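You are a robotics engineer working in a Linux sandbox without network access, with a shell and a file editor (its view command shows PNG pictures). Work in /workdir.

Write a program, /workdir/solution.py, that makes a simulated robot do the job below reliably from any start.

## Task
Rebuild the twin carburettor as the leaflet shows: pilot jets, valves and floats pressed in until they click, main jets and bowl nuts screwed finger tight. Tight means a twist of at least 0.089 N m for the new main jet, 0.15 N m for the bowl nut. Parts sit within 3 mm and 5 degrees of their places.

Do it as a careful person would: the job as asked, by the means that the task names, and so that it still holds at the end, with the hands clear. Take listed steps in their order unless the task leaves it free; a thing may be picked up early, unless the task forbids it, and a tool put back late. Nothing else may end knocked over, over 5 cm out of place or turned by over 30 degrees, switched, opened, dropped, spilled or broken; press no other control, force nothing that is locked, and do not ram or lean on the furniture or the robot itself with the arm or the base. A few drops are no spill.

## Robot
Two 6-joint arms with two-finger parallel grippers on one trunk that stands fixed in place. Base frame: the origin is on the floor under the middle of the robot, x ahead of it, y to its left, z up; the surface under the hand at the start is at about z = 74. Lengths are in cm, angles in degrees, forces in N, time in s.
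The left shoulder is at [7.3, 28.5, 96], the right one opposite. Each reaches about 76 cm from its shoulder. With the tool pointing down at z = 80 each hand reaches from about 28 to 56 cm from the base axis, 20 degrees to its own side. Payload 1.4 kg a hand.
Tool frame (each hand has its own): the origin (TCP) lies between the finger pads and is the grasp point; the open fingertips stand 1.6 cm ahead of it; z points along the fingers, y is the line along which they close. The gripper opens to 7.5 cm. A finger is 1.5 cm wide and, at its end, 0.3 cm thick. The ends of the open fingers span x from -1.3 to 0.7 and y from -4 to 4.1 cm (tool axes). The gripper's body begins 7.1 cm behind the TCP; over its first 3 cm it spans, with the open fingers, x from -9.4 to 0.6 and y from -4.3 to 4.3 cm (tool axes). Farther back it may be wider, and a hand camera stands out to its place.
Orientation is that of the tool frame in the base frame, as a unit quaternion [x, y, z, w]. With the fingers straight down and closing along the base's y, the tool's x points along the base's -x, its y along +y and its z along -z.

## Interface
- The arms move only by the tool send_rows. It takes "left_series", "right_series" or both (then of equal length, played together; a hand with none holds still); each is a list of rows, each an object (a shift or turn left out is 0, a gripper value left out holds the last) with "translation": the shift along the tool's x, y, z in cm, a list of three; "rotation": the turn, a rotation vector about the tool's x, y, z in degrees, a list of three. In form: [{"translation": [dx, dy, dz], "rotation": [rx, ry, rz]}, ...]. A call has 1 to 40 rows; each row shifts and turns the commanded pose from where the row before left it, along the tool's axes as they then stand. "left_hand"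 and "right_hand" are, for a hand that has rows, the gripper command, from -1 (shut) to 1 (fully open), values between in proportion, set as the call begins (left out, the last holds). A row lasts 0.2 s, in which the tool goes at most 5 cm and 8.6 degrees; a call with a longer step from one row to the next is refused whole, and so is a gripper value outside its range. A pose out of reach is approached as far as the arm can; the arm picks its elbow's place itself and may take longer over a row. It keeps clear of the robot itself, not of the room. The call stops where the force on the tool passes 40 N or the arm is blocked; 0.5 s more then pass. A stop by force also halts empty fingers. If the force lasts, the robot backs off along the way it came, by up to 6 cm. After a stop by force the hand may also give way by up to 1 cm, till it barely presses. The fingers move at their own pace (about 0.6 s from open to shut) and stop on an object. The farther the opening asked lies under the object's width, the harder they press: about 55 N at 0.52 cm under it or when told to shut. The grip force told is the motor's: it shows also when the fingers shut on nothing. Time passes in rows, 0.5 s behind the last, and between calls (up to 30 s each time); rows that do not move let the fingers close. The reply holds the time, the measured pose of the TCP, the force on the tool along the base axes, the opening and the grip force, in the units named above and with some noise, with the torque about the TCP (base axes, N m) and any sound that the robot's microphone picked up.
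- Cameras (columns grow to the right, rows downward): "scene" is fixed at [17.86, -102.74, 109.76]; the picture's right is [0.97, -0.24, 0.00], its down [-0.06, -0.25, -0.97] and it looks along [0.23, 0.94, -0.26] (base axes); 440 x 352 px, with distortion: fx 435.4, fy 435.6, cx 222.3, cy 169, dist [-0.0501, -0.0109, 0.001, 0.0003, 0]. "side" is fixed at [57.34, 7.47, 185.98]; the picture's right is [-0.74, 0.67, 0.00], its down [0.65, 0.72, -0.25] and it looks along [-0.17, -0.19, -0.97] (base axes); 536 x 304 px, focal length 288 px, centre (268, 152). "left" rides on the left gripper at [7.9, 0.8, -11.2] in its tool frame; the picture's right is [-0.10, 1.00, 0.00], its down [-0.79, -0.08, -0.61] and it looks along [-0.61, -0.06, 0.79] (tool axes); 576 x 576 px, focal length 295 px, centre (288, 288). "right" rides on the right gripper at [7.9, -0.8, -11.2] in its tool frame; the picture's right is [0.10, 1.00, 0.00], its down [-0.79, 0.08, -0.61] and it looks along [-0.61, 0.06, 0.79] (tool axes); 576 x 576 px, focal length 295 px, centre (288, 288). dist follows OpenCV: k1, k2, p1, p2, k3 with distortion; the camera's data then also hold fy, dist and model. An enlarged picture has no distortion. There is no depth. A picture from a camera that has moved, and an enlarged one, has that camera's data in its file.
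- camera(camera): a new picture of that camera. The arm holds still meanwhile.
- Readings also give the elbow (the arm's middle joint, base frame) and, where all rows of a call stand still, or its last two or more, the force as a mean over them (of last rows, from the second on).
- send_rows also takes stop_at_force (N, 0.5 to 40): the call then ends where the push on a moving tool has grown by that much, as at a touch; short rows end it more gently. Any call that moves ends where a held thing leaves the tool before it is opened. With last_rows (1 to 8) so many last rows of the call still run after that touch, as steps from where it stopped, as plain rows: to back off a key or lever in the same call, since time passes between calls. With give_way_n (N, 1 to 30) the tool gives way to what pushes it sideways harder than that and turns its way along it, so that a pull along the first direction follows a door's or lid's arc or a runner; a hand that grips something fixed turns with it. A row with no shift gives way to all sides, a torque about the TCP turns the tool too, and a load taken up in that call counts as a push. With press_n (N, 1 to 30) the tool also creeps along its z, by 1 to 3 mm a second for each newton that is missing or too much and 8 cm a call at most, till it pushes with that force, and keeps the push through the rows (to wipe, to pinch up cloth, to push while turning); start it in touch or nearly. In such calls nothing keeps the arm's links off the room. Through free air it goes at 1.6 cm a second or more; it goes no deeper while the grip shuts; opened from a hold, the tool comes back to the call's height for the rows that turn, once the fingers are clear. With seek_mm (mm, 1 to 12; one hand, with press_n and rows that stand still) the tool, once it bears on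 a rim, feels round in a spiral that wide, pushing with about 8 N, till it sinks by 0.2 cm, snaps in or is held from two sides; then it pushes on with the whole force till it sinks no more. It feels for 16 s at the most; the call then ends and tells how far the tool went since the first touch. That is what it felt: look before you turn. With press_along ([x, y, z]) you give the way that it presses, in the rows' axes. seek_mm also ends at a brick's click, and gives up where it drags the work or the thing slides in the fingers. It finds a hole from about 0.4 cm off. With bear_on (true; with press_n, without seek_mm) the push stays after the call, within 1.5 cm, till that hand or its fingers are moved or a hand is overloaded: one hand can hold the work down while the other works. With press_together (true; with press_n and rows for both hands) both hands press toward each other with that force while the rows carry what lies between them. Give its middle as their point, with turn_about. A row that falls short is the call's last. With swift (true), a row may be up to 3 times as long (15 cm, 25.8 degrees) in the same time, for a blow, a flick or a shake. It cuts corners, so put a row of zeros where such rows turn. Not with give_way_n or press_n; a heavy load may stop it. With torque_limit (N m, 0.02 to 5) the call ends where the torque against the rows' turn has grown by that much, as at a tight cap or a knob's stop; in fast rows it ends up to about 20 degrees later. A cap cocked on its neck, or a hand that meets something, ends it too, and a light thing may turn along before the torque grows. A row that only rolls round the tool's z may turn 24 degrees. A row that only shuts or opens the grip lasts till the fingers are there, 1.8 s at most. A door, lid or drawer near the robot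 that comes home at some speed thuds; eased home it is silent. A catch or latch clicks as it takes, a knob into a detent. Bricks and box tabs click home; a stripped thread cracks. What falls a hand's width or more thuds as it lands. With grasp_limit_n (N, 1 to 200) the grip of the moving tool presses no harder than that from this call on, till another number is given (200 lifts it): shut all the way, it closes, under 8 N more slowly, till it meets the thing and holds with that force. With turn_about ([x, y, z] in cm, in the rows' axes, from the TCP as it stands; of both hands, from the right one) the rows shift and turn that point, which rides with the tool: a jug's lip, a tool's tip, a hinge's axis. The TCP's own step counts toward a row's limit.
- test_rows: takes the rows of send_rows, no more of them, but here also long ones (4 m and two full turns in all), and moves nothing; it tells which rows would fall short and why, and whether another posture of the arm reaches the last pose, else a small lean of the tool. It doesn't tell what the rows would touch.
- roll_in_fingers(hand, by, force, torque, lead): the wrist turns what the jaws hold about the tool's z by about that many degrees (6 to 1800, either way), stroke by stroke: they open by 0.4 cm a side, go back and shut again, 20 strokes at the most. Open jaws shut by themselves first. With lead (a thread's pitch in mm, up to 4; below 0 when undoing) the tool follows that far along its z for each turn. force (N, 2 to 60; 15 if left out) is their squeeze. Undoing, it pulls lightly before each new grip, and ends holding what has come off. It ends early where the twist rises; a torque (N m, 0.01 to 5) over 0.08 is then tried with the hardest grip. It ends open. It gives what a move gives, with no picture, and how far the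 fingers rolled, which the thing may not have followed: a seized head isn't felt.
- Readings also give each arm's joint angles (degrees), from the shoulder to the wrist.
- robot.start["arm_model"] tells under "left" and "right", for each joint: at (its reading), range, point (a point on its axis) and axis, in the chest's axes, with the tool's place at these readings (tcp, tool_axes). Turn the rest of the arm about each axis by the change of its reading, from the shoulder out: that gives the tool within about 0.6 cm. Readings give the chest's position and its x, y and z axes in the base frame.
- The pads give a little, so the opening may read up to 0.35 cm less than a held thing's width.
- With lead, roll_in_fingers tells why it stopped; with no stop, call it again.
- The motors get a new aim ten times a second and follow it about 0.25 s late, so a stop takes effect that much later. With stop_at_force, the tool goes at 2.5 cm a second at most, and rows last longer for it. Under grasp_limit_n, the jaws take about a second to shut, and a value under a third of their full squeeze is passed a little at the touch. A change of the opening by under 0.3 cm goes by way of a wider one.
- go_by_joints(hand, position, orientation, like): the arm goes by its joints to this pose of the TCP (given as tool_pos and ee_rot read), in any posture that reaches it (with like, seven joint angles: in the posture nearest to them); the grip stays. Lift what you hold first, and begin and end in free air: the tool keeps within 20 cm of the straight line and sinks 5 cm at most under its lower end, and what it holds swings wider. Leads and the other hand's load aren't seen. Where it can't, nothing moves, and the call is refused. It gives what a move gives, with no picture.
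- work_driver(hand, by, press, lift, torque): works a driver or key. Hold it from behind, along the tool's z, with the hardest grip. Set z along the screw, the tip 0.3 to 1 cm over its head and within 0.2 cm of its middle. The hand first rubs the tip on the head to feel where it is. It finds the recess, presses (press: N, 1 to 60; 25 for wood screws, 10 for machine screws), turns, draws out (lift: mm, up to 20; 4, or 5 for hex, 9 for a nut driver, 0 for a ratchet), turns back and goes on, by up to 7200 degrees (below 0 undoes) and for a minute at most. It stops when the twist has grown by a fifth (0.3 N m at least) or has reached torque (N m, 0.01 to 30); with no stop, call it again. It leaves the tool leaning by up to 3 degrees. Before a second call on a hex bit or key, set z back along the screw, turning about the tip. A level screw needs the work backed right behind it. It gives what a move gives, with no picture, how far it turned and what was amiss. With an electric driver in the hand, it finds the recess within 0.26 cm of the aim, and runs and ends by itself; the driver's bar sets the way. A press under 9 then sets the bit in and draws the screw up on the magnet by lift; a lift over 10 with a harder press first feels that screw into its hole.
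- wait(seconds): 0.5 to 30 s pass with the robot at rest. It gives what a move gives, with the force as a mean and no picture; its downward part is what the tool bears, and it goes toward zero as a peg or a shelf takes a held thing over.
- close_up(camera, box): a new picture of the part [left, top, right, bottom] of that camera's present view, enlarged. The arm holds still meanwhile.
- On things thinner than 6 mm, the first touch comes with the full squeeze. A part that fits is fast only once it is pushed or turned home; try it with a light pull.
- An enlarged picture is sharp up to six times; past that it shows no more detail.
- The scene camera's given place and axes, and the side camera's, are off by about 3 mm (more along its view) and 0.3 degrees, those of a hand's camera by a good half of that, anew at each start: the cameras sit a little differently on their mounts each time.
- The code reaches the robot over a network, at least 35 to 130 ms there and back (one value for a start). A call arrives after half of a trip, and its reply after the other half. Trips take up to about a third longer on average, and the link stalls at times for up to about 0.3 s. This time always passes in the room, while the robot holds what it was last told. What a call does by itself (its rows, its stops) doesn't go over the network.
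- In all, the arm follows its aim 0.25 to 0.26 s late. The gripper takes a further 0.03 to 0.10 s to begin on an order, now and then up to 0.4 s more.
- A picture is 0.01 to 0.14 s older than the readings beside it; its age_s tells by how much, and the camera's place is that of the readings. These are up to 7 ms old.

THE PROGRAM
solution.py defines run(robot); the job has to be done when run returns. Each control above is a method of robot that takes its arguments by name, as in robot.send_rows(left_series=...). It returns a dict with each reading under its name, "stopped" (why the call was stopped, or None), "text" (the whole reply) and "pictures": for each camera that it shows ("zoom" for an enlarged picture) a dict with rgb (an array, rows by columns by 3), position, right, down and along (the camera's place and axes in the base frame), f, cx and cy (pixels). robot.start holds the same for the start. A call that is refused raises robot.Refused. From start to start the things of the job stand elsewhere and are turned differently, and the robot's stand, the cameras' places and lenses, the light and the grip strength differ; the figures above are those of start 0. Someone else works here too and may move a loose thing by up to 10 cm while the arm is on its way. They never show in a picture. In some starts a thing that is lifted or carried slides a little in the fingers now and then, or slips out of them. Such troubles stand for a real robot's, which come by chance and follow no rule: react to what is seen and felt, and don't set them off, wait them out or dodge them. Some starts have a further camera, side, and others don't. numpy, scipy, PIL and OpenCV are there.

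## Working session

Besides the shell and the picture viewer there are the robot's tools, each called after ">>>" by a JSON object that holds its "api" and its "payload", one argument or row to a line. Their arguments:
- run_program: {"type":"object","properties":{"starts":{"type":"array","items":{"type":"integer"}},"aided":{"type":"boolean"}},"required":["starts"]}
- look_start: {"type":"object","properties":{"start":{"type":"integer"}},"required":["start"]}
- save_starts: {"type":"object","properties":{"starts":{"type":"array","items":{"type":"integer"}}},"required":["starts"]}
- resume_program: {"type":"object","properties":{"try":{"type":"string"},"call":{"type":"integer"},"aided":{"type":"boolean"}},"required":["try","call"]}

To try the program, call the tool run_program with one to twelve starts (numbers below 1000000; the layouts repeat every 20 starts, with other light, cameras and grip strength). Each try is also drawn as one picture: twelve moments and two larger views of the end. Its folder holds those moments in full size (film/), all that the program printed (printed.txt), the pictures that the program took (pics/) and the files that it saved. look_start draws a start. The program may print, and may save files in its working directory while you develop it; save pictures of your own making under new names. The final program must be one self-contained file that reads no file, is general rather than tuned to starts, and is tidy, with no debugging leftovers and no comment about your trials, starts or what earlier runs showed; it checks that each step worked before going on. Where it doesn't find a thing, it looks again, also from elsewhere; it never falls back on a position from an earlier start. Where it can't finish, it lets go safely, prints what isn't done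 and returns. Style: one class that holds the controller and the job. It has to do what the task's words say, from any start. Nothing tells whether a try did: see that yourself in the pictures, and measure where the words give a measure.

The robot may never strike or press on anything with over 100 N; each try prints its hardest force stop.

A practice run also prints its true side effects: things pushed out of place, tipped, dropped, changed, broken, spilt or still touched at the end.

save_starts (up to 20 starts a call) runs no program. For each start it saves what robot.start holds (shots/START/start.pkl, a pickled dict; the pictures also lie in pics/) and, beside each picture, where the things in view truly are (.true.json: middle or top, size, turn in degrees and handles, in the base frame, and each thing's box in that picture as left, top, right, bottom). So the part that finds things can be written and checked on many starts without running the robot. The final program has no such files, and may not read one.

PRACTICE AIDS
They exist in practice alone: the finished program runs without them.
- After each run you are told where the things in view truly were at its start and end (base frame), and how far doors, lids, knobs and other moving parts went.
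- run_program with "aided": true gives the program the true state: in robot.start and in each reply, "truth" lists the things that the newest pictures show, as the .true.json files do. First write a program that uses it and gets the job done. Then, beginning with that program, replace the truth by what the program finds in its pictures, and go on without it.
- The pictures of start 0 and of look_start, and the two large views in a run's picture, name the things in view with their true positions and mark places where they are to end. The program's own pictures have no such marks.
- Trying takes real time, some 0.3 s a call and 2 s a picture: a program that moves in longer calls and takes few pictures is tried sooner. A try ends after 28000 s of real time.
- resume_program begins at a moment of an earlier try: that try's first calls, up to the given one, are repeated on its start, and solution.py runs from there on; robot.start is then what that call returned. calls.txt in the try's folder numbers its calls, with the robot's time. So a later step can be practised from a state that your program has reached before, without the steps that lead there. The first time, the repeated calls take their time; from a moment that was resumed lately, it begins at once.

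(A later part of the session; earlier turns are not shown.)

View /workdir/pics/m.jpg

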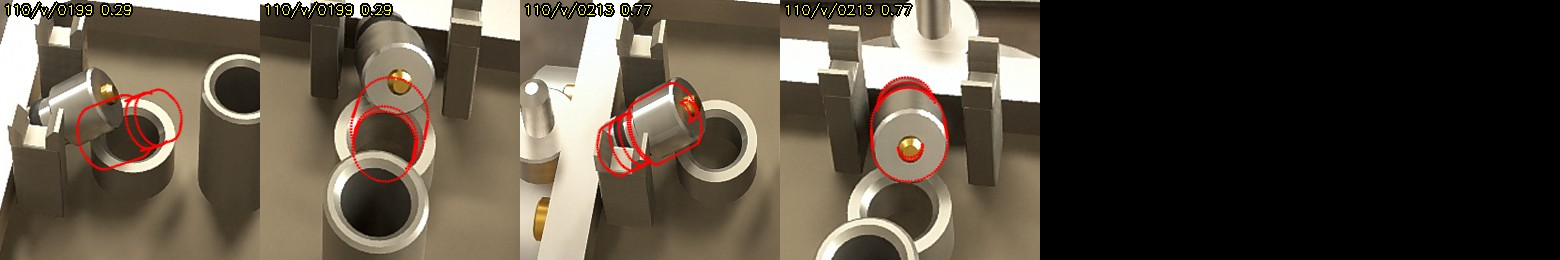

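```bash
cd /workdir; wc -c src/*; cat src/a_geometry.py src/b_shapes.py src/c_vision.py
```

```text
  7897 src/a_geometry.py
  5934 src/b_shapes.py
  8684 src/c_vision.py
 14258 src/d_things.py
  4599 src/e_calibration.py
 23555 src/f_finding.py
 19280 src/g_planning.py
  8599 src/h_control.py
 25566 src/i_handling.py
  6269 src/j_job.py
124641 total
"""Rebuilds the twin carburettor in the leaflet's order.

Lengths are in cm. Poses are 4 x 4 matrices. Angles are in degrees, except joint vectors (radians).
"""
import collections
import functools
import itertools
import math
import re
from types import SimpleNamespace as Record

import cv2
import numpy as np
from scipy.fft import fft2, ifft2
from scipy.spatial.transform import Rotation

HANDS = ("left", "right")
BENCH = 74.0
UP = np.array([0.0, 0.0, 1.0])


# ---------------------------------------------------------------- poses

def shift(x=0.0, y=0.0, z=0.0):
    pose = np.eye(4)
    pose[:3, 3] = x, y, z
    return pose


def turn(axis, degrees):
    i, j = {"x": (1, 2), "y": (2, 0), "z": (0, 1)}[axis]
    c, s = math.cos(math.radians(degrees)), math.sin(math.radians(degrees))
    pose = np.eye(4)
    pose[i, i], pose[i, j], pose[j, i], pose[j, j] = c, -s, s, c
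    return pose


def inverse(pose):
    back = np.eye(4)
    back[:3, :3] = pose[:3, :3].T
    back[:3, 3] = -pose[:3, 3] @ pose[:3, :3]
    return back


def apply(pose, points):
    return np.asarray(points, float) @ pose[:3, :3].T + pose[:3, 3]


def length(vectors):
    return np.sqrt(np.sum(np.square(vectors), axis=-1))


def unit(vectors):
    return vectors / (length(vectors)[..., None] + 1e-12)


def wrap(degrees, period=360.0):
    return (degrees + period / 2) % period - period / 2


def heading(vector):
    return math.degrees(math.atan2(vector[1], vector[0]))


def angle(a, b):
    return math.degrees(math.acos(min(1.0, max(-1.0, float(unit(a) @ unit(b))))))


def nudged(pose, step):
    """The pose shifted by step[:3] and turned by the rotation vector step[3:], in its own axes."""
    change = shift(*step[:3])
    change[:3, :3] = cv2.Rodrigues(np.radians(np.asarray(step[3:], float)))[0]
    return pose @ change


def offset(origin, pose):
    """The step with which nudged() leads from origin to pose."""
    change = inverse(origin) @ pose
    return np.r_[change[:3, 3], Rotation.from_matrix(change[:3, :3]).as_rotvec(degrees=True)]


def alike(one, other, distance, degrees):
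    step = offset(one, other)
    return length(step[:3]) < distance and length(step[3:]) < degrees


def blend(start, end, count):
    step = offset(start, end)
    return [nudged(start, step * (i + 1) / count) for i in range(count)]


def raised(pose, height):
    return shift(0, 0, height) @ pose


def spun(pose, about, degrees):
    """The pose turned about the vertical through the origin of about."""
    return shift(*about[:3, 3]) @ turn("z", degrees) @ shift(*-about[:3, 3]) @ pose


def aimed(pose, axis):
    """The pose turned the shortest way so that its z lies along axis."""
    local = unit(axis @ pose[:3, :3])
    return nudged(pose, np.r_[0, 0, 0, unit(np.cross(UP, local)) * angle(UP, local)])


# ---------------------------------------------------------------- arms

ARM_BASE = {"left": np.array([6.0, 30.0, 96.0]), "right": np.array([6.0, -30.0, 96.0])}
LINKS = [((0, 0, 0), "z"), ((2, 0, 0), "y"), ((0, 0, 26.4), "y"), ((24.5, 0, 6), "y"), ((7.4, 0, 0), "z"),
         ((0, 0, 0), "x")]
FLANGE = shift(16.635, 0, -4.4) @ turn("y", 90)
JOINT_RANGE = np.radians([[-148, 148], [-88, 118], [-72, 85], [-88, 88], [-88, 88], [-118, 118]])
JOINT_PLAY = np.array([-0.105, 0.02, 0, 0.15, 0.15, 0])
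JOINT_STIFFNESS = np.array([80, 80, 80, 10, 10, 10])
JOINT_SAG = np.array([0, 0.04, 0.11, 0, 0.3, 0])
JOINT_DRAG = np.array([0.12, 0.06, 0.25, 0.16, 0.17, 0.16])


def joint_frames(hand, joints):
    pose, frames = shift(*ARM_BASE[hand]), []
    for (link, axis), value in zip(LINKS, np.degrees(joints)):
        step = turn(axis, value)
        step[:3, 3] = link
        pose = pose @ step
        frames.append(pose)
    return frames


def forward(hand, joints):
    return joint_frames(hand, joints)[-1] @ FLANGE


def backward(hand, tool):
    """Joint angles for a tool pose; beyond reach the elbow's angle lies outside its range."""
    wrist = tool @ inverse(FLANGE)
    x, y, z = wrist[:3, 3] - ARM_BASE[hand]
    swing = math.atan2(y, x)
    axes = turn("z", -math.degrees(swing)) @ wrist
    slope = math.atan2(-axes[2, 0], axes[0, 0])
    out, up = math.hypot(x, y) - 2 - 7.4 * math.cos(slope), z + 7.4 * math.sin(slope)
    upper, lower = 26.4, math.hypot(24.5, 6)
    bend = math.acos(min(1.0, max(-1.0, (out ** 2 + up ** 2 - upper ** 2 - lower ** 2) / (2 * upper * lower))))
    shoulder = math.atan2(out, up) - math.atan2(lower * math.sin(bend), upper + lower * math.cos(bend))
    elbow = bend - math.atan2(24.5, 6)
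    return np.array([swing, shoulder, elbow, slope - shoulder - elbow, math.asin(min(1.0, max(-1.0, axes[1, 0]))),
                     math.atan2(-axes[1, 2], axes[1, 1])])


def joint_margin(joints):
    return math.degrees(min((joints - JOINT_RANGE[:, 0]).min(), (JOINT_RANGE[:, 1] - joints).min()))


def load_torques(hand, joints, point, force):
    """The joint torques (N m) with which the hand exerts this force (N) at the point."""
    return np.array([frame[:3, "xyz".index(axis)] @ np.cross(point - frame[:3, 3], force) / 100
                     for frame, (_, axis) in zip(joint_frames(hand, joints), LINKS)])


def weight_torques(joints):
    """Torques (N m) of the arm's own weight about the shoulder, the elbow and the first two wrist joints."""
    shoulder, forearm, slope = np.cumsum(joints[1:4])
    wrist = (1.05 + 0.69 * math.cos(joints[4])) * math.cos(slope)
    elbow = wrist + 4.95 * math.cos(forearm) + 1.21 * math.sin(forearm)
    return np.array([0, elbow + 8.5 * math.sin(shoulder), elbow, wrist,
                     -0.69 * math.sin(joints[4]) * math.sin(slope), 0])


def joint_errors(trim, joints, swing):
    """True minus read joint angles: each joint's offset and sag, and its play taken up by weight or the last swing."""
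    torques = weight_torques(joints)
    return np.radians(trim[:6] + JOINT_SAG * torques + JOINT_PLAY * np.r_[swing, np.tanh(torques[1:] / 0.15)])


def dragged(lag, joints, move):
    """How far friction keeps the joints behind their command, once they have been urged on by move."""
    most = np.radians(JOINT_DRAG + abs(weight_torques(joints)) * [0, 0.03, 0, 0, 0, 0])
    return np.clip(lag + move, -most, most)


def stand_error(hand, trim):
    return nudged(shift(*ARM_BASE[hand]), trim[6:12]) @ shift(*-ARM_BASE[hand])


def true_tool(hand, trim, joints, swing):
    return stand_error(hand, trim) @ forward(hand, joints + joint_errors(trim, joints, swing))


def read_joints(hand, trim, tool, swing=0.0):
    """The joint readings at which the tool truly has this pose."""
    joints = backward(hand, inverse(stand_error(hand, trim)) @ tool)
    return joints - joint_errors(trim, joints - np.radians(trim[:6]), swing)


def pointing(yaw, pitch):
    """Fingers down with the camera behind them, then raised forward by pitch and turned by yaw."""
    return turn("z", yaw) @ turn("y", 180 - pitch)


# ---------------------------------------------------------------- pictures

def camera_pose(picture):
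    pose = shift(*picture["position"])
    axes = np.column_stack([picture["right"], picture["down"], picture["along"]])
    pose[:3, :3] = Rotation.from_matrix(axes).as_matrix()
    return pose


def project(view, points):
    local = (np.asarray(points, float) - view.pose[:3, 3]) @ view.pose[:3, :3]
    return view.centre + view.f * local[..., :2] / np.maximum(local[..., 2:], 0.5)


def from_above(view, image, height, corner, size, cell):
    """The image redrawn on a level grid at that height; columns run along x and rows along y."""
    lens = np.array([[view.f, 0, view.centre[0]], [0, view.f, view.centre[1]], [0, 0, 1]])
    grid = np.array([[cell, 0, corner[0]], [0, cell, corner[1]], [0, 0, height], [0, 0, 1]])
    return cv2.warpPerspective(image, lens @ inverse(view.pose)[:3] @ grid, size,
                               flags=cv2.INTER_LINEAR | cv2.WARP_INVERSE_MAP)
from a_geometry import *


# ---------------------------------------------------------------- shapes

def circle(radius, z, count=32):
    angles = np.arange(count) * 2 * np.pi / count
    return np.column_stack([radius * np.cos(angles), radius * np.sin(angles), np.full(count, z)])


def hexagon(flats, z):
    return circle(flats / math.sqrt(3), z, 6)


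def rounded(half_x, half_y, radius, z):
    corners = np.array([[1, 1, 0], [-1, 1, 0], [-1, -1, 0], [1, -1, 0]]) * [half_x - radius, half_y - radius, 0]
    if radius == 0:
        return corners + [0, 0, z]
    arc = circle(radius, z, 24)
    return np.vstack([corner + arc[np.arange(6 * i, 6 * i + 7) % 24] for i, corner in enumerate(corners)])


def loft(rings, at=np.eye(4), seen=True, solid=True):
    """A skin over a stack of level rings, outside upward and then down any bore."""
    return Record(rings=np.array(rings, float), at=at, seen=seen, solid=solid)


def lathe(profile, at=np.eye(4), **kind):
    return loft([circle(radius, z) for radius, z in profile], at, **kind)


def block(xs, ys, zs, at=np.eye(4), radius=0, **kind):
    rings = [rounded((xs[1] - xs[0]) / 2, (ys[1] - ys[0]) / 2, radius, z) for z in zs]
    return loft(rings, at @ shift(sum(xs) / 2, sum(ys) / 2), **kind)


def loft_edges(piece):
    """Each edge's two ends and the normals of the two faces that meet in it."""
    rings, after = piece.rings, np.roll(piece.rings, -1, axis=1)
    faces = unit(np.cross(after[1:] - rings[:-1], rings[1:] - after[:-1]))
    cap = np.broadcast_to(UP, faces[:1].shape)
    bore = rings[-1, 0, 2] < rings[-2, 0, 2]
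    inward = unit(np.cross(UP, after[-1:] - rings[-1:]))
    capped = np.concatenate([-cap, faces, inward if bore else cap])
    around = np.stack([rings, after, capped[:-1], capped[1:]], axis=2)
    upward = np.stack([rings[:-1], rings[1:], np.roll(faces, 1, axis=1), faces], axis=2)
    edges = np.concatenate([around, upward]).reshape(-1, 4, 3) @ piece.at[:3, :3].T
    edges[:, :2] += piece.at[:3, 3]
    return edges


def loft_solids(piece):
    """Convex solids, each as 26 planes (normal, -distance), that fill the loft's rising stretches."""
    sides, solids = circle(1, 0, 24), []
    for low, high in zip(piece.rings[:-1], piece.rings[1:]):
        rise = high[0, 2] - low[0, 2]
        if rise > 0.1:
            near, far = (low @ sides.T).max(0), (high @ sides.T).max(0)
            lean = (far - near) / rise
            walls = np.column_stack([sides[:, :2], -lean, lean * low[0, 2] - near]) / np.hypot(1, lean)[:, None]
            planes = np.vstack([walls, [0, 0, -1, low[0, 2]], [0, 0, 1, -high[0, 2]]])
            solids.append((planes @ inverse(piece.at), apply(piece.at, np.vstack([low, high]))))
    return solids


def shape_from(edges, solids, spacing):
    """Edge samples for matching pictures, and convex solids for hiding and for clearance."""
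    spans = length(edges[:, 1] - edges[:, 0])
    sharp = np.sum(edges[:, 2] * edges[:, 3], axis=1) < 0.9
    marks = np.arange(spacing / 2, spans.sum(), spacing)
    owner = np.searchsorted(np.cumsum(spans), marks)
    tangents = unit(edges[owner, 1] - edges[owner, 0])
    points = edges[owner, 1] - tangents * (np.cumsum(spans)[owner] - marks)[:, None]
    middles = np.array([(corners.min(0) + corners.max(0)) / 2 for _, corners in solids])
    return Record(points=points, tangents=tangents, faces=edges[owner, 2:], sharp=sharp[owner], spacing=spacing,
                  planes=np.array([planes for planes, _ in solids], np.float32), middles=middles,
                  radii=np.array([length(corners - m).max() for (_, corners), m in zip(solids, middles)]),
                  hulls=[corners for _, corners in solids], corners=np.unique(np.round(edges[:, 0], 3), axis=0))


def make_shape(pieces, spacing):
    edges = np.concatenate([loft_edges(piece) for piece in pieces if piece.seen])
    return shape_from(edges, [solid for piece in pieces if piece.solid for solid in loft_solids(piece)], spacing)


def contour_of(shape, heights=()):
    """The shape without its creases, except for those at these heights."""
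    kept = (abs(shape.points[:, 2:] - np.array(heights)) < 0.005).any(1) & (abs(shape.tangents[:, 2]) < 0.01)
    return Record(**{**vars(shape), "sharp": kept})


def thinned(points, cell):
    return points[np.unique(np.round(points / cell), axis=0, return_index=True)[1]]


def hidden(shape, pose, eye, points, margin=-0.03):
    """Which of the points the shape, grown by margin, hides from the eye."""
    back = inverse(pose)
    eye, points = apply(back, eye), apply(back, points)
    rays, to_middles = unit(points - eye), shape.middles - eye
    ray, solid = np.nonzero(np.sum(to_middles ** 2, axis=1) - (rays @ to_middles.T) ** 2
                            < (shape.radii + margin) ** 2)
    at_eye = (shape.planes @ np.r_[eye, 1].astype(np.float32) - np.float32(margin))[solid]
    rate = (shape.planes[solid, :, :3] @ (points - eye).astype(np.float32)[ray, :, None])[..., 0] + np.float32(1e-9)
    crossing = -at_eye / rate
    enter, leave = np.where(rate < 0, crossing, 0).max(1), np.where(rate > 0, crossing, 1).min(1)
    return np.bincount(ray[(0 < enter) & (enter < leave)], minlength=len(points)) > 0


def distances(shape, pose, points, limit):
    """How far each of the points is from the shape, at most limit; negative inside."""
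    points, result = apply(inverse(pose), points), np.full(len(points), limit, np.float32)
    gaps = np.sum(points ** 2, axis=1)[:, None] + np.sum(shape.middles ** 2, axis=1) - 2 * points @ shape.middles.T
    point, solid = np.nonzero(gaps < (shape.radii + limit) ** 2)
    extended = np.column_stack([points, np.ones(len(points))]).astype(np.float32)
    np.minimum.at(result, point, (shape.planes[solid] @ extended[point, :, None]).max(1)[:, 0])
    return result


def clearance(shape, pose, points, limit=2.0):
    return float(distances(shape, pose, points, limit).min(initial=limit))
from b_shapes import *


# ---------------------------------------------------------------- matching shapes to pictures

def outline(shape, pose, view, screens=(), most=500):
    """The shape's edge samples that the view can see: points (own axes), pixels, image normals, length (cm)."""
    eye = view.pose[:3, 3]
    facing = np.einsum("nfi,ni->nf", shape.faces, apply(inverse(pose), eye) - shape.points) > 0
    index = np.nonzero(np.where(shape.sharp, facing.any(1), facing[:, 0] != facing[:, 1]))[0]
    pixels = project(view, apply(pose, shape.points[index]))
    index = index[((pixels > 4) & (pixels < np.array(view.rgb.shape[1::-1]) - 5)).all(1)]
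    stride = max(1, math.ceil(len(index) / most))
    index = index[::stride]
    for screen in [(shape, pose, -0.03), *screens]:
        index = index[~hidden(screen[0], screen[1], eye, apply(pose, shape.points[index]), screen[2])]
    points = shape.points[index]
    pixels = project(view, apply(pose, points))
    along = unit(project(view, apply(pose, points + 0.01 * shape.tangents[index])) - pixels)
    return Record(points=points, pixels=pixels, normals=along[:, ::-1] * [1, -1],
                  length=len(index) * stride * shape.spacing)


def smoothed(view, level):
    """The picture with evened-out contrast, halved in size level times."""
    if level not in view.cache:
        view.cache[level] = cv2.pyrDown(smoothed(view, level - 1)) if level else cv2.GaussianBlur(
            np.log(np.arange(256, dtype=np.float32) + 40)[view.rgb], (0, 0), 0.8)
    return view.cache[level]


def edges_across(view, seen, reach):
    """Offsets (pixels) and strengths (0 to 1) of the picture's edges along each normal of an outline."""
    level = min(3, max(0, math.ceil(math.log2(reach / 8))))
    scale, count = 2 ** level, math.ceil(reach / 2 ** level) + 2
    steps = np.arange(-count, count + 1)
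    spots = (seen.pixels / scale)[:, None] + steps[:, None] * seen.normals[:, None]
    along = (seen.normals[:, ::-1] * [1, -1])[:, None]
    lines = [cv2.remap(smoothed(view, level), (spots + k * along).astype(np.float32), None, cv2.INTER_LINEAR,
                       borderMode=cv2.BORDER_REPLICATE) for k in (-1.5, 0, 1.5)]
    profile = sum(lines) / 3
    slope, sideways = length(profile[:, 2:] - profile[:, :-2]) / 2, length(lines[2] - lines[0])[:, 2:-2] / 3
    before, middle, after = slope[:, :-2], slope[:, 1:-1], slope[:, 2:]
    peak = (middle > before) & (middle >= after) & (sideways < 0.6 * middle)
    fine = 0.5 * (after - before) / np.maximum(2 * middle - before - after, 1e-6)
    return (steps[2:-2] + np.where(peak, fine, 0)) * scale, peak * middle ** 2 / (middle ** 2 + 0.025 ** 2)


def fit(shape, pose, views, spread, reaches, screens=(), prior=None, slack=0.0):
    """Moves the pose until the shape's edges lie on the pictures' edges.

    spread: how far (cm, degrees, own axes) it may be from prior. reaches: how far (cm) to look, round by round.
    slack: how far (cm) each view's own aim may be off. Gives the pose, the share of the outline that lies on
    edges, the outline's length and the pose's uncertainty.
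    """
    prior = pose if prior is None else prior
    stiffness = 1 / np.square(np.r_[spread, np.full(2 * len(views), slack)] + 1e-4)
    aims = np.zeros(2 * len(views))
    result = Record(pose=pose, share=0.0, length=0.0, sigma=np.array(spread, float))
    for reach in reaches:
        terms = []
        for i, view in enumerate(views):
            seen = outline(shape, pose, view, [*screens, *view.screens])
            if len(seen.points) < 8:
                continue
            to_camera = inverse(view.pose) @ pose
            local = apply(to_camera, seen.points)
            zoom = view.f / np.median(local[:, 2])
            pull = np.column_stack([seen.normals, -np.sum(seen.normals * local[:, :2], axis=1) / local[:, 2]])
            pull = (pull * view.f / local[:, 2:]) @ to_camera[:3, :3]
            rates = np.zeros((len(pull), len(stiffness)))
            rates[:, :3], rates[:, 3:6] = pull, np.radians(np.cross(seen.points, pull))
            rates[:, 6 + 2 * i:8 + 2 * i] = seen.normals * zoom
            seen.pixels += aims[2 * i:2 * i + 2] * zoom
            width = max(2.5, reach * zoom)
            terms.append((rates, *edges_across(view, seen, width), width, seen.length))
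        if not terms:
            return result
        state, step = np.r_[offset(prior, pose), aims], np.zeros(len(stiffness))
        for narrow in (0.6, 0.5, 0.4, 0.3, 0.3):
            matrix, vector, on_edges = np.diag(stiffness), -stiffness * state, 0.0
            for rates, offsets, strengths, width, span in terms:
                sigma = max(1.0, narrow * width)
                weights = strengths * np.exp(-0.5 * ((offsets - (rates @ step)[:, None]) / sigma) ** 2)
                best = np.arange(len(weights)), weights.argmax(1)
                weighted = rates.T * weights[best] * min(1.0, 60 / len(rates)) / sigma ** 2
                matrix, vector = matrix + weighted @ rates, vector + weighted @ offsets[best]
                on_edges += span * weights[best].mean()
            step = np.linalg.solve(matrix, vector)
        pose, aims = nudged(pose, step[:6]), aims + step[6:]
        total = sum(term[4] for term in terms)
        result = Record(pose=pose, share=on_edges / total, length=total / len(terms),
                        sigma=np.sqrt(np.diag(np.linalg.inv(matrix)))[:6])
    return result


def edge_directions(image):
    """Per pixel the edge's direction as a complex number of doubled angle, fading where there is none."""
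    across, down = (cv2.Sobel(image, cv2.CV_32F, *order, scale=1 / 8) for order in ((1, 0), (0, 1)))
    xx, yy, xy = ((a * b) @ np.ones(3, np.float32) for a, b in ((across, across), (down, down), (across, down)))
    return (np.dstack([xx - yy, 2 * xy]) / (xx + yy + np.float32(0.04 ** 2))[..., None]).view(np.complex64)[..., 0]


def agreement(shape, pose, view, radius, cell, screens):
    """The outline, with how well its directions agree with the picture's when it is slid across it.

    It is slid by up to radius (cm) in steps of about cell (cm), which are scale pixels long.
    """
    seen = outline(shape, pose, view, [*screens, *view.screens], most=160)
    if len(seen.points) < 8:
        return None
    zoom = view.f / apply(inverse(view.pose), pose[:3, 3])[2]
    level = min(3, max(0, round(math.log2(cell * zoom))))
    seen.scale = 2 ** level
    seen.steps = min(60, math.ceil(radius * zoom / seen.scale))
    if (level, "directions") not in view.cache:
        view.cache[level, "directions"] = np.pad(edge_directions(smoothed(view, level)), 61)
    windows = np.lib.stride_tricks.sliding_window_view(view.cache[level, "directions"], (2 * seen.steps + 1,) * 2)
    columns, rows = np.round(seen.pixels / seen.scale).astype(int).T + 61 - seen.steps
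    wanted = ((seen.normals @ [1, -1j]) ** 2).astype(np.complex64)
    seen.scores = np.tensordot(wanted, windows[rows, columns], 1).real / len(rows)
    return seen


def slid(shape, pose, view, radius, screens):
    """The pose, moved by up to radius (cm) at about its height to where it suits the view best, after its score."""
    seen = agreement(shape, pose, view, radius, shape.spacing, screens)
    if seen is None:
        return 0.0, pose
    pixels = (np.array(cv2.minMaxLoc(seen.scores)[3]) - seen.steps) * seen.scale
    ray = apply(pose, seen.points.mean(0)) - view.pose[:3, 3]
    move = view.pose[:3, :2] @ pixels * (ray @ view.pose[:3, 2]) / view.f
    weighted = ray * [1, 1, 4 + 30 * move @ move]
    move -= ray * (move @ weighted) / (ray @ weighted)
    return seen.scores.max() * math.sqrt(seen.length), shift(*move) @ pose


def match(shape, poses, view, radius, spread, screens):
    """The best fit within radius (cm) of any of the poses; the first is the expected one and is favoured."""
    def fit_from(start, reach, favour=1.0):
        found = fit(shape, start, [view], spread, np.geomspace(reach, 0.5, 5) * shape.spacing, screens)
        return favour * found.share * math.sqrt(found.length), found

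    if view is None:
        return Record(pose=poses[0], share=0.0, length=0.0)
    first, *rest = (slid(shape, pose, view, radius, screens) for pose in poses)
    fits = [fit_from(start, reach, 1.05 if start is first[1] else 1.0)
            for _, start in [first, *sorted(rest, key=lambda item: -item[0])[:2]] for reach in (2.5, 5)]
    if max(found.share for _, found in fits) < 0.5:
        moves = np.random.default_rng(0).normal(0, 0.25, (20, 3)) * [1, 1, 0.7]
        fits += [fit_from(shift(*move) @ poses[0], 4, 0.9) for move in moves]
    return max(fits, key=lambda item: item[0])[1]
```

```bash
cd /workdir; cat src/d_things.py src/e_calibration.py
```

```text
from c_vision import *


# ---------------------------------------------------------------- the things of the job

RIM = 10.8
RACK = 3.4
CHAMBERS = (shift(-5.5, 0, RIM), shift(5.5, 0, RIM))
SIDES = (-1, 1)

# In tool axes: the middle of the pads, the corners of the fingertips and the camera.
PAD = np.array([0.2, 0.0, 1.28])
TIP = np.array([[-0.38, 0.0, 1.6], [0.63, 0.0, 1.6]])
EYE = np.array([7.9, 0.0, -11.2])


def frame_pieces(low, high, at=np.eye(4)):
    """The rounded frame that a chamber's wall and a gasket have in common."""
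    pieces = [loft([rounded(3.3, 4.2, 0.91, low), rounded(3.3, 4.2, 0.91, high), rounded(2.6, 3.5, 0.53, high),
                    rounded(2.6, 3.5, 0.53, low)], at, solid=False)]
    for half in (at, at @ turn("z", 180)):
        pieces += [block((2.6, 3.3), (-3.5, 3.5), (low, high), half, seen=False),
                   block((-3.1, 3.1), (3.5, 4.2), (low, high), half, 0.3, seen=False)]
    return pieces


def ear_pieces(height):
    return [lathe([(0.65, 0), (0.65, height), (0.31, height), (0.31, 0)], shift(0, 4.65 * side)) for side in SIDES]


def chamber_pieces(at):
    pieces = frame_pieces(-0.8, 0, at) + [
        lathe([(0.635, -0.8), (0.635, 1.55), (0.585, 1.6), (0.505, 1.6), (0.395, 1.5)], at),
        lathe([(0.525, -0.8), (0.525, 0.6), (0.375, 0.6), (0.255, 0.5)], at @ shift(0, -1.8)),
        lathe([(0.685, -0.8), (0.685, 0), (0.525, 0), (0.415, -0.1)], at @ shift(0, 1.7)),
        block((-3.2, 3.2), (-4.1, 4.1), (-1.2, -0.8), at, 0.9, seen=False)]
    for side in SIDES:
        dowel, fork = at @ shift(0, 4.65 * side), at @ shift(0.95 * side, 3)
        pieces += [lathe([(0.65, -0.78), (0.65, -0.05), (0.6, 0), (0.25, 0), (0.25, 0.945), (0.1, 1.1)], dowel),
                   block((-0.2, 0.2), (-0.375, 0.375), (-0.8, 0.98), fork),
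                   block((-0.2, 0.2), (-0.375, -0.335), (0.98, 1.5), fork),
                   block((-0.2, 0.2), (0.335, 0.375), (0.98, 1.5), fork),
                   block((-0.2, 0.2), (-0.375, 0.375), (0.5, 1.5), fork, seen=False)]
    return pieces


def body_pieces():
    pieces = [block((-11.2, 11.2), (-7, 5.4), (0, 1.2)), block((-9, 9), (-4.5, 3), (4.5, 8), seen=False)]
    for side in SIDES:
        pieces += [lathe([(4.5, 1.2), (4.5, 2.5), (3, 4.2), (3.2, 9.6)], shift(5.5 * side), seen=False),
                   lathe([(2.5, -5.3), (3, 5.4)], shift(5.5 * side, 0, 6.5) @ turn("x", -90), seen=False)]
    return pieces


def float_pieces():
    rings = [rounded(0.66 - inset, 2.38 - inset, 0.51 - inset, z)
             for inset, z in ((0.175, 0), (0, 0.175), (0, 2.195), (0.175, 2.37))]
    return [loft(rings, shift(1.695 * side, -0.26)) for side in SIDES] + [
        block((-1.19, 1.19), (1.22, 2.07), (1.85, 2.07)), block((-0.6, 0.6), (2.07, 3.21), (1.87, 2.07)),
        lathe([(0.12, -1.18), (0.12, 1.18)], shift(0, 3, 1.98) @ turn("y", 90))]


def bowl_pieces():
    return ear_pieces(0.4) + [
        loft([rounded(3.3, 4.2, 0.91, 0), rounded(3.3, 4.2, 0.91, 0.4), rounded(2.8, 3.7, 0.65, 0.4),
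              *(rounded(2.8 - inset, 3.7 - inset, 0.65 - inset, z)
                for inset, z in ((0, 2.8), (0.04, 2.93), (0.13, 3.04), (0.28, 3.1)))]),
        loft([rounded(2.6, 3.5, 0.53, z) for z in (0, 0.2)], solid=False),
        lathe([(1.31, 3.1), (1.31, 3.5), (1.02, 3.5), (0.93, 3.41)]),
        block((-0.08, 0.08), (1.3, 3.05), (3.1, 3.3)), block((-0.08, 0.08), (-3.05, -1.3), (3.1, 3.3))]


def tray_pieces():
    return [block((-10, 10), (-12, 12), (0, 0.8)), block((-9, 9), (-11.2, -8.4), (0.8, 3.4)),
            lathe([(0.55, 0.8), (0.55, 2.1), (0.45, 2.2)], shift(5, -3.8)),
            *(block((0.8, 9.2), (y - 0.4, y + 0.4), (0.8, 1.8)) for y in (3.1, 8.5)),
            *(lathe([(radius, 3.39), (radius, 3.4)], shift(x, -9.8))
              for x, radius in ((-6.6, 0.41), (2.2, 0.27), (6.6, 0.42)))]


def finger_pieces(opening, levels, stroke=0):
    """levels: each a z of the tool with the finger's back and front edge and its inner and outer face there."""
    return [loft([rounded((front - back) / 2, (outer - inner) / 2 + stroke / 4, 0, z)
                  + [(front + back) / 2, side * (opening + inner + outer - stroke / 2) / 2, 0]
                  for z, back, front, inner, outer in levels]) for side in SIDES]


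def hand_shape(opening, stroke=0):
    """The space that the gripper and its camera take up while the fingers close by stroke from this opening."""
    reach = max(4.7, opening / 2 + 2.7)
    fingers = finger_pieces(opening, ((-6.2, -9.4, 0.7, 0.3, 2.4), (-5.1, -9.4, 0.7, 0.25, 2.4),
                                      (-3.5, -5.5, 0.7, 0.18, 1.5), (-2, -3.85, 0.7, 0.1, 1.0),
                                      (-0.42, -2.22, 0.7, 0.02, 0.62), (0.97, -0.92, 0.7, 0, 0.38),
                                      (1.38, -0.92, 0.66, 0, 0.31), (1.6, -0.38, 0.63, 0, 0.27)), stroke)
    shape = make_shape(fingers + [
        block((-9.7, 0.9), (-reach, reach), (-8.5, -6.0)), lathe([(3.3, -20), (3.3, -8.3)], shift(-4.4)),
        block((-1.5, 8.5), (-1.2, 1.2), (-13.2, -11.8)), block((8.3, 10.7), (-2.3, 2.3), (-14, -11.4))], 0.15)
    tip = shape.points[:, 2] > -0.4
    shape.cloud = np.vstack([shape.corners[shape.corners[:, 2] > -7], shape.corners[shape.corners[:, 0] > 8],
                             shape.points[tip], thinned(shape.points[~tip], 2.2)])
    return shape


def fingertips(opening):
    shape = make_shape(finger_pieces(opening, ((-2, -3.85, 0.7, 0.2, 0.94), (-0.42, -2.22, 0.7, 0.02, 0.51),
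                                               (1.4, -0.45, 0.7, -0.01, 0.19), (1.6, -0.1, 0.55, 0.03, 0.19))), 0.04)
    tip = shape.points[:, 2] > -0.3
    shape.points, shape.tangents, shape.faces = shape.points[tip], shape.tangents[tip], shape.faces[tip]
    return contour_of(shape)


Hold = collections.namedtuple("Hold", "point width turn", defaults=[np.eye(4)])


def girths(*places):
    """Holds across the axis of a turned part, from their heights and widths."""
    return [Hold((0, 0, z), width) for z, width in places]


def by_the_ends(height):
    return [Hold((0, y, height / 2), height, turn("x", 90 * side)) for side in SIDES for y in (0, -0.25, 0.25)]


def make_kind(name, pieces, spacing, ring=(), **traits):
    """A kind of thing, with its origin at its foot. The traits of a part are:

    ring: the heights between which it wears a black sealing ring.
    seat: its place in a chamber. period: the turn after which it looks the same (0 if round).
    holds: where the pads may take it, each with the width there and the turn of the hand.
    makeshifts: further holds that only serve to move it about. ledge: how low the fingertips may reach at its head.
    squeeze: the grip (N). release: how far the fingers may open in the chamber.
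    graze: how far the hand's generous outline may overlap the chamber's, as planned and as the part is then held.
    pins: the points that have to meet the chamber's holes, dowels or forks. entry: how far over its seat they first do.
    sink: how far it has to go on from there to count as entered. outlook: how wide a picture shows its seat's setting.
    push: the most that may be needed to click it in (N). twist: the torque that screws it tight, with a margin (N m).
    thread: how far over its seat the thread begins.
    lying: the height of its foot and its lean, for each way to rest on its side. hole: its place in a board's rack.
    tips: the turns about its x at which a large part that has fallen over is set down on the way to its foot.
    """
    shape = make_shape(pieces, spacing)
    low, high = shape.corners.min(0), shape.corners.max(0)
    cloud = np.vstack([thinned(shape.corners, 2 * spacing), thinned(shape.points[shape.sharp], 4 * spacing)])
    usual = {"seat": None, "period": 0, "holds": [], "makeshifts": [], "ledge": math.inf, "squeeze": 30, "release": 0.8,
             "graze": (0.15, 0.5), "pins": [(0, 0, 0)], "sink": 0.4, "outlook": 8, "push": 0, "twist": 0, "thread": 0,
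             "lying": [], "tips": (), "hole": None, "floors": ()}
    return Record(name=name, pieces=pieces, shape=shape, contour=contour_of(shape, ring), cloud=cloud,
                  middle=(low + high) / 2, height=high[2], size=length(high - low), **{**usual, **traits})


TUBE = make_kind("emulsion tube", [lathe([
    (0.26, 0), (0.375, 0.12), (0.375, 2.3), (0.55, 2.3), (0.55, 2.44), (0.52, 2.47), (0.55, 2.5), (0.55, 3.155),
    (0.52, 3.2), (0.375, 3.2), (0.275, 3.1)])], 0.04,
    seat=shift(0, 0, -0.7), holds=girths((2.75, 1.1)),
    makeshifts=girths((0.4, 0.75), (1.4, 0.75), (3.2, 1.1)) + by_the_ends(3.2),
    release=0.3, entry=2.3, lying=[(0.37, 85.6)], hole=(-6.6, -9.8, RACK))
PILOT = make_kind("pilot jet", [lathe([
    (0.14, 0), (0.24, 0.1), (0.24, 1.2), (0.382, 1.2), (0.422, 1.24), (0.422, 2.155), (0.382, 2.2), (0.075, 2.2),
    (0.075, 2.19)]), lathe([(0.26, 0.89), (0.26, 1.05)])], 0.04,
    ring=(0.89, 1.05), seat=shift(0, -1.8, -0.6), holds=girths((1.78, 0.84)),
    makeshifts=girths((0.4, 0.5), (1.45, 0.84), (2.15, 0.84)) + by_the_ends(2.2),
    ledge=1.46, release=0.3, entry=1.2, push=16, lying=[(0.42, 90)], hole=(2.2, -9.8, RACK))
VALVE = make_kind("float valve", [lathe([
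    (0.28, 0), (0.4, 0.12), (0.4, 0.78), (0.46, 0.78), (0.5, 0.82), (0.5, 1.54), (0.46, 1.58), (0.16, 1.58),
    (0.16, 1.68), (0.1, 1.74)]), lathe([(0.415, 0.36), (0.415, 0.56)])], 0.04,
    ring=(0.36, 0.56), seat=shift(0, 1.7, -0.78), holds=[Hold((x, 0, 1.52), 1.0) for x in (0, -0.15, 0.13)],
    makeshifts=girths((0.12, 0.82), (1.15, 1.0), (1.65, 1.0)) + by_the_ends(1.74),
    release=0.14, graze=(0.06, 0.1), entry=0.78, sink=-0.1, push=22, lying=[(0.5, 90)], hole=(6.6, -9.8, RACK))
MAIN = make_kind("main jet", [
    lathe([(0.17, 0), (0.25, 0.08), (0.25, 0.6)]), lathe([(0.08, 1.49), (0.08, 1.5)]),
    loft([hexagon(0.78, 0.6), hexagon(0.9, 0.66), hexagon(0.9, 1.44), hexagon(0.78, 1.5)])], 0.04,
    seat=shift(0, 0, 1.9), period=60, holds=girths((1.12, 0.9)),
    makeshifts=girths((0.1, 0.5), (1.5, 0.9)) + by_the_ends(1.5),
    ledge=0.68, entry=0.6, sink=0.2, twist=0.165, thread=0.24, lying=[(0.45, 90)], hole=(-2.2, -9.8, RACK))
FLOAT = make_kind(
    "float", float_pieces(), 0.1, seat=shift(0, 0, -0.75), period=360,
    holds=[Hold((0, 1.0, 1.4), 4.7, turn("z", 90 * side)) for side in SIDES], tips=(90, 180),
    pins=[(0.95 * side, 3, 1.98) for side in SIDES], entry=0.75, sink=0.2, outlook=14, push=13)
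FLOAT_HINGE = make_shape(float_pieces()[2:], 0.05)
GASKET = make_kind(
    "gasket", frame_pieces(0, 0.2) + ear_pieces(0.2), 0.1, seat=shift(), period=180,
    holds=[Hold((0, 0, 0.15), 6.6, turn("z", 90))],
    makeshifts=[Hold((x, y, 0.15), 0.7, turn("z", yaw + half)) for half in (0, 180)
                for x, y, yaw in ((2.95, 0, 90), (2.95, -2.3, 90), (2.95, 2.3, 90), (-1.6, 3.85, 0), (1.6, 3.85, 0))],
    squeeze=6, pins=[(0, 4.65 * side, 0) for side in SIDES], entry=1.65, sink=0.9, outlook=16)
BOWL = make_kind(
    "bowl", bowl_pieces(), 0.12, seat=shift(0, 0, 0.2), period=180, holds=[Hold((0, 0, 1.8), 5.6, turn("z", 90))],
    makeshifts=[Hold((0, y, 0.2), 6.6, turn("z", 90)) for y in (0, -2.2, 2.2)], tips=(58, 180),
    pins=[(0, 4.65 * side, 0) for side in SIDES], entry=1.45, sink=1.0, outlook=40)
NUT = make_kind("bowl nut", [
    lathe([(0.85, 0), (0.9, 0.05), (0.9, 2.77), (1.25, 2.77), (1.25, 2.89), (1.21, 2.93)]),
    lathe([(0.74, 0), (0.74, 0.01)]), loft([hexagon(1.7, 2.93), hexagon(1.7, 3.86), hexagon(1.58, 3.93)])], 0.06,
    seat=shift(0, 0, 0.93), period=60, holds=girths((3.45, 1.7)),
    makeshifts=girths((0.6, 1.8), (1.6, 1.8)) + by_the_ends(3.93),
    ledge=3.08, entry=2.77, outlook=16, twist=0.28, thread=0.46, lying=[(0.89, 82.7), (2.26, 112.4)])
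LEAFLET_ORDER = (TUBE, PILOT, VALVE, MAIN, FLOAT, GASKET, BOWL, NUT)

CHAMBER_PIECES = [piece for at in CHAMBERS for piece in chamber_pieces(at)]
CARB = make_kind("carburettor", CHAMBER_PIECES + body_pieces(), 0.1, period=360, floors=(1.2, RIM - 0.8))
TRAY = make_kind("parts board", tray_pieces(), 0.3, period=360, floors=(0.8, 1.8, RACK),
                 holds=[Hold((x, -9.8, 2.6), 2.8, turn("z", yaw)) for x in (-4.4, 0, 2.2, 4.4) for yaw in (0, 180)])
LEAFLET = make_kind("leaflet", [block((0, 0.2), (-21, 21), (0, 30), shift(0, 0, 0.2) @ turn("y", 30))], 0.3, period=360)
STAND = make_kind("robot's stand", [block((-12, 16), (-43, 43), (83, 89))], 0.5)
OWN_STAND = Record(kind=STAND, pose=np.eye(4), chamber=None)
WRIST = make_kind("wrist", [lathe([(4, 0), (4, 11)]), block((-11, 0), (-4, 4), (-3.6, 7))], 0.5)


def lies(kind, pose):
    return bool(kind.lying) and abs(pose[2, 2]) < 0.7


def on_its_side(kind):
    return [shift(-kind.height / 2, 0, foot) @ turn("y", lean) for foot, lean in kind.lying]


def upturned(kind):
    return shift(0, 0, kind.height) @ turn("y", 180)


def tipped(kind, degrees):
    pose = turn("x", degrees) @ shift(*-kind.middle)
    return raised(pose, -apply(pose, kind.cloud)[:, 2].min())


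def squared(kind, pose):
    """The pose of a part that lies, rolled so that its x points down: the fingers will roll it as they need."""
    return pose @ turn("z", heading(-pose[2, :2])) if lies(kind, pose) else pose


def twisted_like(kind, pose, other):
    """The pose, turned about its axis as near to the other as will do just as well for that kind."""
    twist = heading((inverse(pose) @ aimed(other, pose[:3, 2]))[:3, 0])
    return pose @ turn("z", twist - wrap(twist, kind.period) if kind.period >= 180 else twist)


def twists_of(kind):
    """The turns about its axis to try on a part whose hexagon may stand any way."""
    return (0, -15, 15, 30) if kind.period == 60 else (0,)


def looks(kind, pose):
    """The edges to look for: on a turned part that lies, the shine runs lengthwise and drowns the creases."""
    return kind.contour if lies(kind, pose) else kind.shape


@functools.lru_cache(maxsize=2)
def assembly(seated):
    """The chambers with their large parts, given as pairs of a name and a chamber."""
    return make_shape(CHAMBER_PIECES + [
        loft(piece.rings, CHAMBERS[chamber] @ kind.seat @ piece.at, piece.seen, piece.solid)
        for kind in LEAFLET_ORDER for chamber in (0, 1) if (kind.name, chamber) in seated for piece in kind.pieces], 0.08)
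from d_things import *


# ---------------------------------------------------------------- calibration

TRIM_SPREAD = np.array([1.5, 0.6, 1, 3, 3, 4, 0.3, 0.3, 0.3, 0.3, 1, 0.01, 0.15, 0.15, 0.15])


def true_camera(view, trim, mount):
    """trim: the errors of the six joints, of the arm's stand (six) and of the camera's aim (three)."""
    return true_tool(view.hand, trim, view.joints, view.swing) @ nudged(mount, np.r_[0, 0, 0, trim[12:]])


def covered(view, shape, pose, margin=0.0):
    """A mask of the pixels that the shape's solids cover, grown by about margin (cm)."""
    mask = np.zeros(view.rgb.shape[:2], np.uint8)
    for corners in shape.hulls:
        depth = apply(inverse(view.pose) @ pose, corners)[:, 2]
        if depth.min() > 1:
            hull = cv2.convexHull(np.round(project(view, apply(pose, corners))).astype(np.int32))
            cv2.fillConvexPoly(mask, hull, 1)
            cv2.polylines(mask, [hull], True, 1, 1 + int(2 * margin * view.f / depth.mean()))
    return mask > 0


def bench_features(view):
    """Spots of the bench's pattern: their rays in the camera's axes, their rough places and their descriptions."""
    cell, count = 0.14, 600
    corner = view.pose[:2, 3] - cell * count / 2
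    free = from_above(view, np.uint8(~covered(view, *view.screens[0][:2], 0.5)), BENCH, corner, (count, count), cell)
    free[:, :max(0, int((18 - corner[0]) / cell))] = 0
    left, top, width, height = cv2.boundingRect(free)
    if min(width, height) < 40:
        return None
    corner, free = corner + cell * np.array([left, top]), free[top:top + height, left:left + width]
    grey = cv2.GaussianBlur(cv2.cvtColor(view.rgb, cv2.COLOR_RGB2GRAY), (0, 0), 1.0)
    grey = from_above(view, grey, BENCH, corner, (width, height), cell)
    spots, marks = cv2.SIFT_create(500, contrastThreshold=0.008).detectAndCompute(grey, cv2.erode(free, np.ones((9, 9))))
    if len(spots) < 10:
        return None
    places = np.array([[*(corner + cell * (np.array(spot.pt) - 0.25)), BENCH] for spot in spots])
    return Record(rays=unit(apply(inverse(view.pose), places)), places=places, marks=unit(marks).astype(np.float32))


def bench_matches(views):
    """Rows of two views' numbers and their two rays to the same spot of the bench."""
    features, rows = [(i, found) for i, found in enumerate(map(bench_features, views)) if found], []
    for (i, a), (j, b) in itertools.combinations(features, 2):
        likeness = a.marks @ b.marks.T
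        partner, (second, first) = likeness.argmax(1), np.partition(likeness, -2, axis=1)[:, -2:].T
        good = np.nonzero((1 - first < 0.6 * (1 - second)) & (length(a.places - b.places[partner]) < 12))[0]
        if len(good) >= 8:
            agree = cv2.estimateAffine2D(a.places[good, :2], b.places[partner[good], :2], ransacReprojThreshold=0.4)[1]
            good = good[agree.ravel() > 0]
        if len(good) >= 8:
            rows += [[i, j, *a.rays[k], *b.rays[partner[k]]] for k in good[::1 + len(good) // 40]]
    return np.array(rows).reshape(-1, 8)


def bench_gaps(cameras, matches):
    """How far apart (cm at 30 cm range) each match's two rays meet the bench."""
    places, ranges = [], 0
    for number, rays in ((matches[:, 0], matches[:, 2:5]), (matches[:, 1], matches[:, 5:8])):
        poses = cameras[number.astype(int)]
        rays = (poses[:, :3, :3] @ rays[..., None])[..., 0]
        reach = (BENCH - poses[:, 2, 3:]) / rays[:, 2:]
        places.append(poses[:, :2, 3] + rays[:, :2] * reach)
        ranges += reach
    return (places[0] - places[1]) * 60 / ranges


def solve_trims(views, matches, mounts):
    """The arms' errors that make the views agree about the bench."""
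    def gaps(values):
        trims = dict(zip(HANDS, values.reshape(2, -1)))
        return bench_gaps(np.array([true_camera(view, trims[view.hand], mounts[view.hand]) for view in views]), matches)

    stiffness = 1 / np.tile(TRIM_SPREAD, 2) ** 2
    values = np.zeros(len(stiffness))
    for _ in range(3):
        now, step = gaps(values), np.zeros(len(values))
        rates = np.array([(gaps(values + 0.01 * axis) - now).ravel() / 0.01 for axis in np.eye(len(values))])
        for _ in range(6):
            left = length(now + (step @ rates).reshape(-1, 2))
            typical = np.median(left)
            weighted = rates * np.repeat(1 / (typical ** 2 + left ** 2 / 2), 2) * min(1.0, 300 / len(left))
            step = -np.linalg.solve(weighted @ rates.T + np.diag(stiffness), weighted @ now.ravel() + stiffness * values)
        values = values + step
    return dict(zip(HANDS, values.reshape(2, -1)))
```

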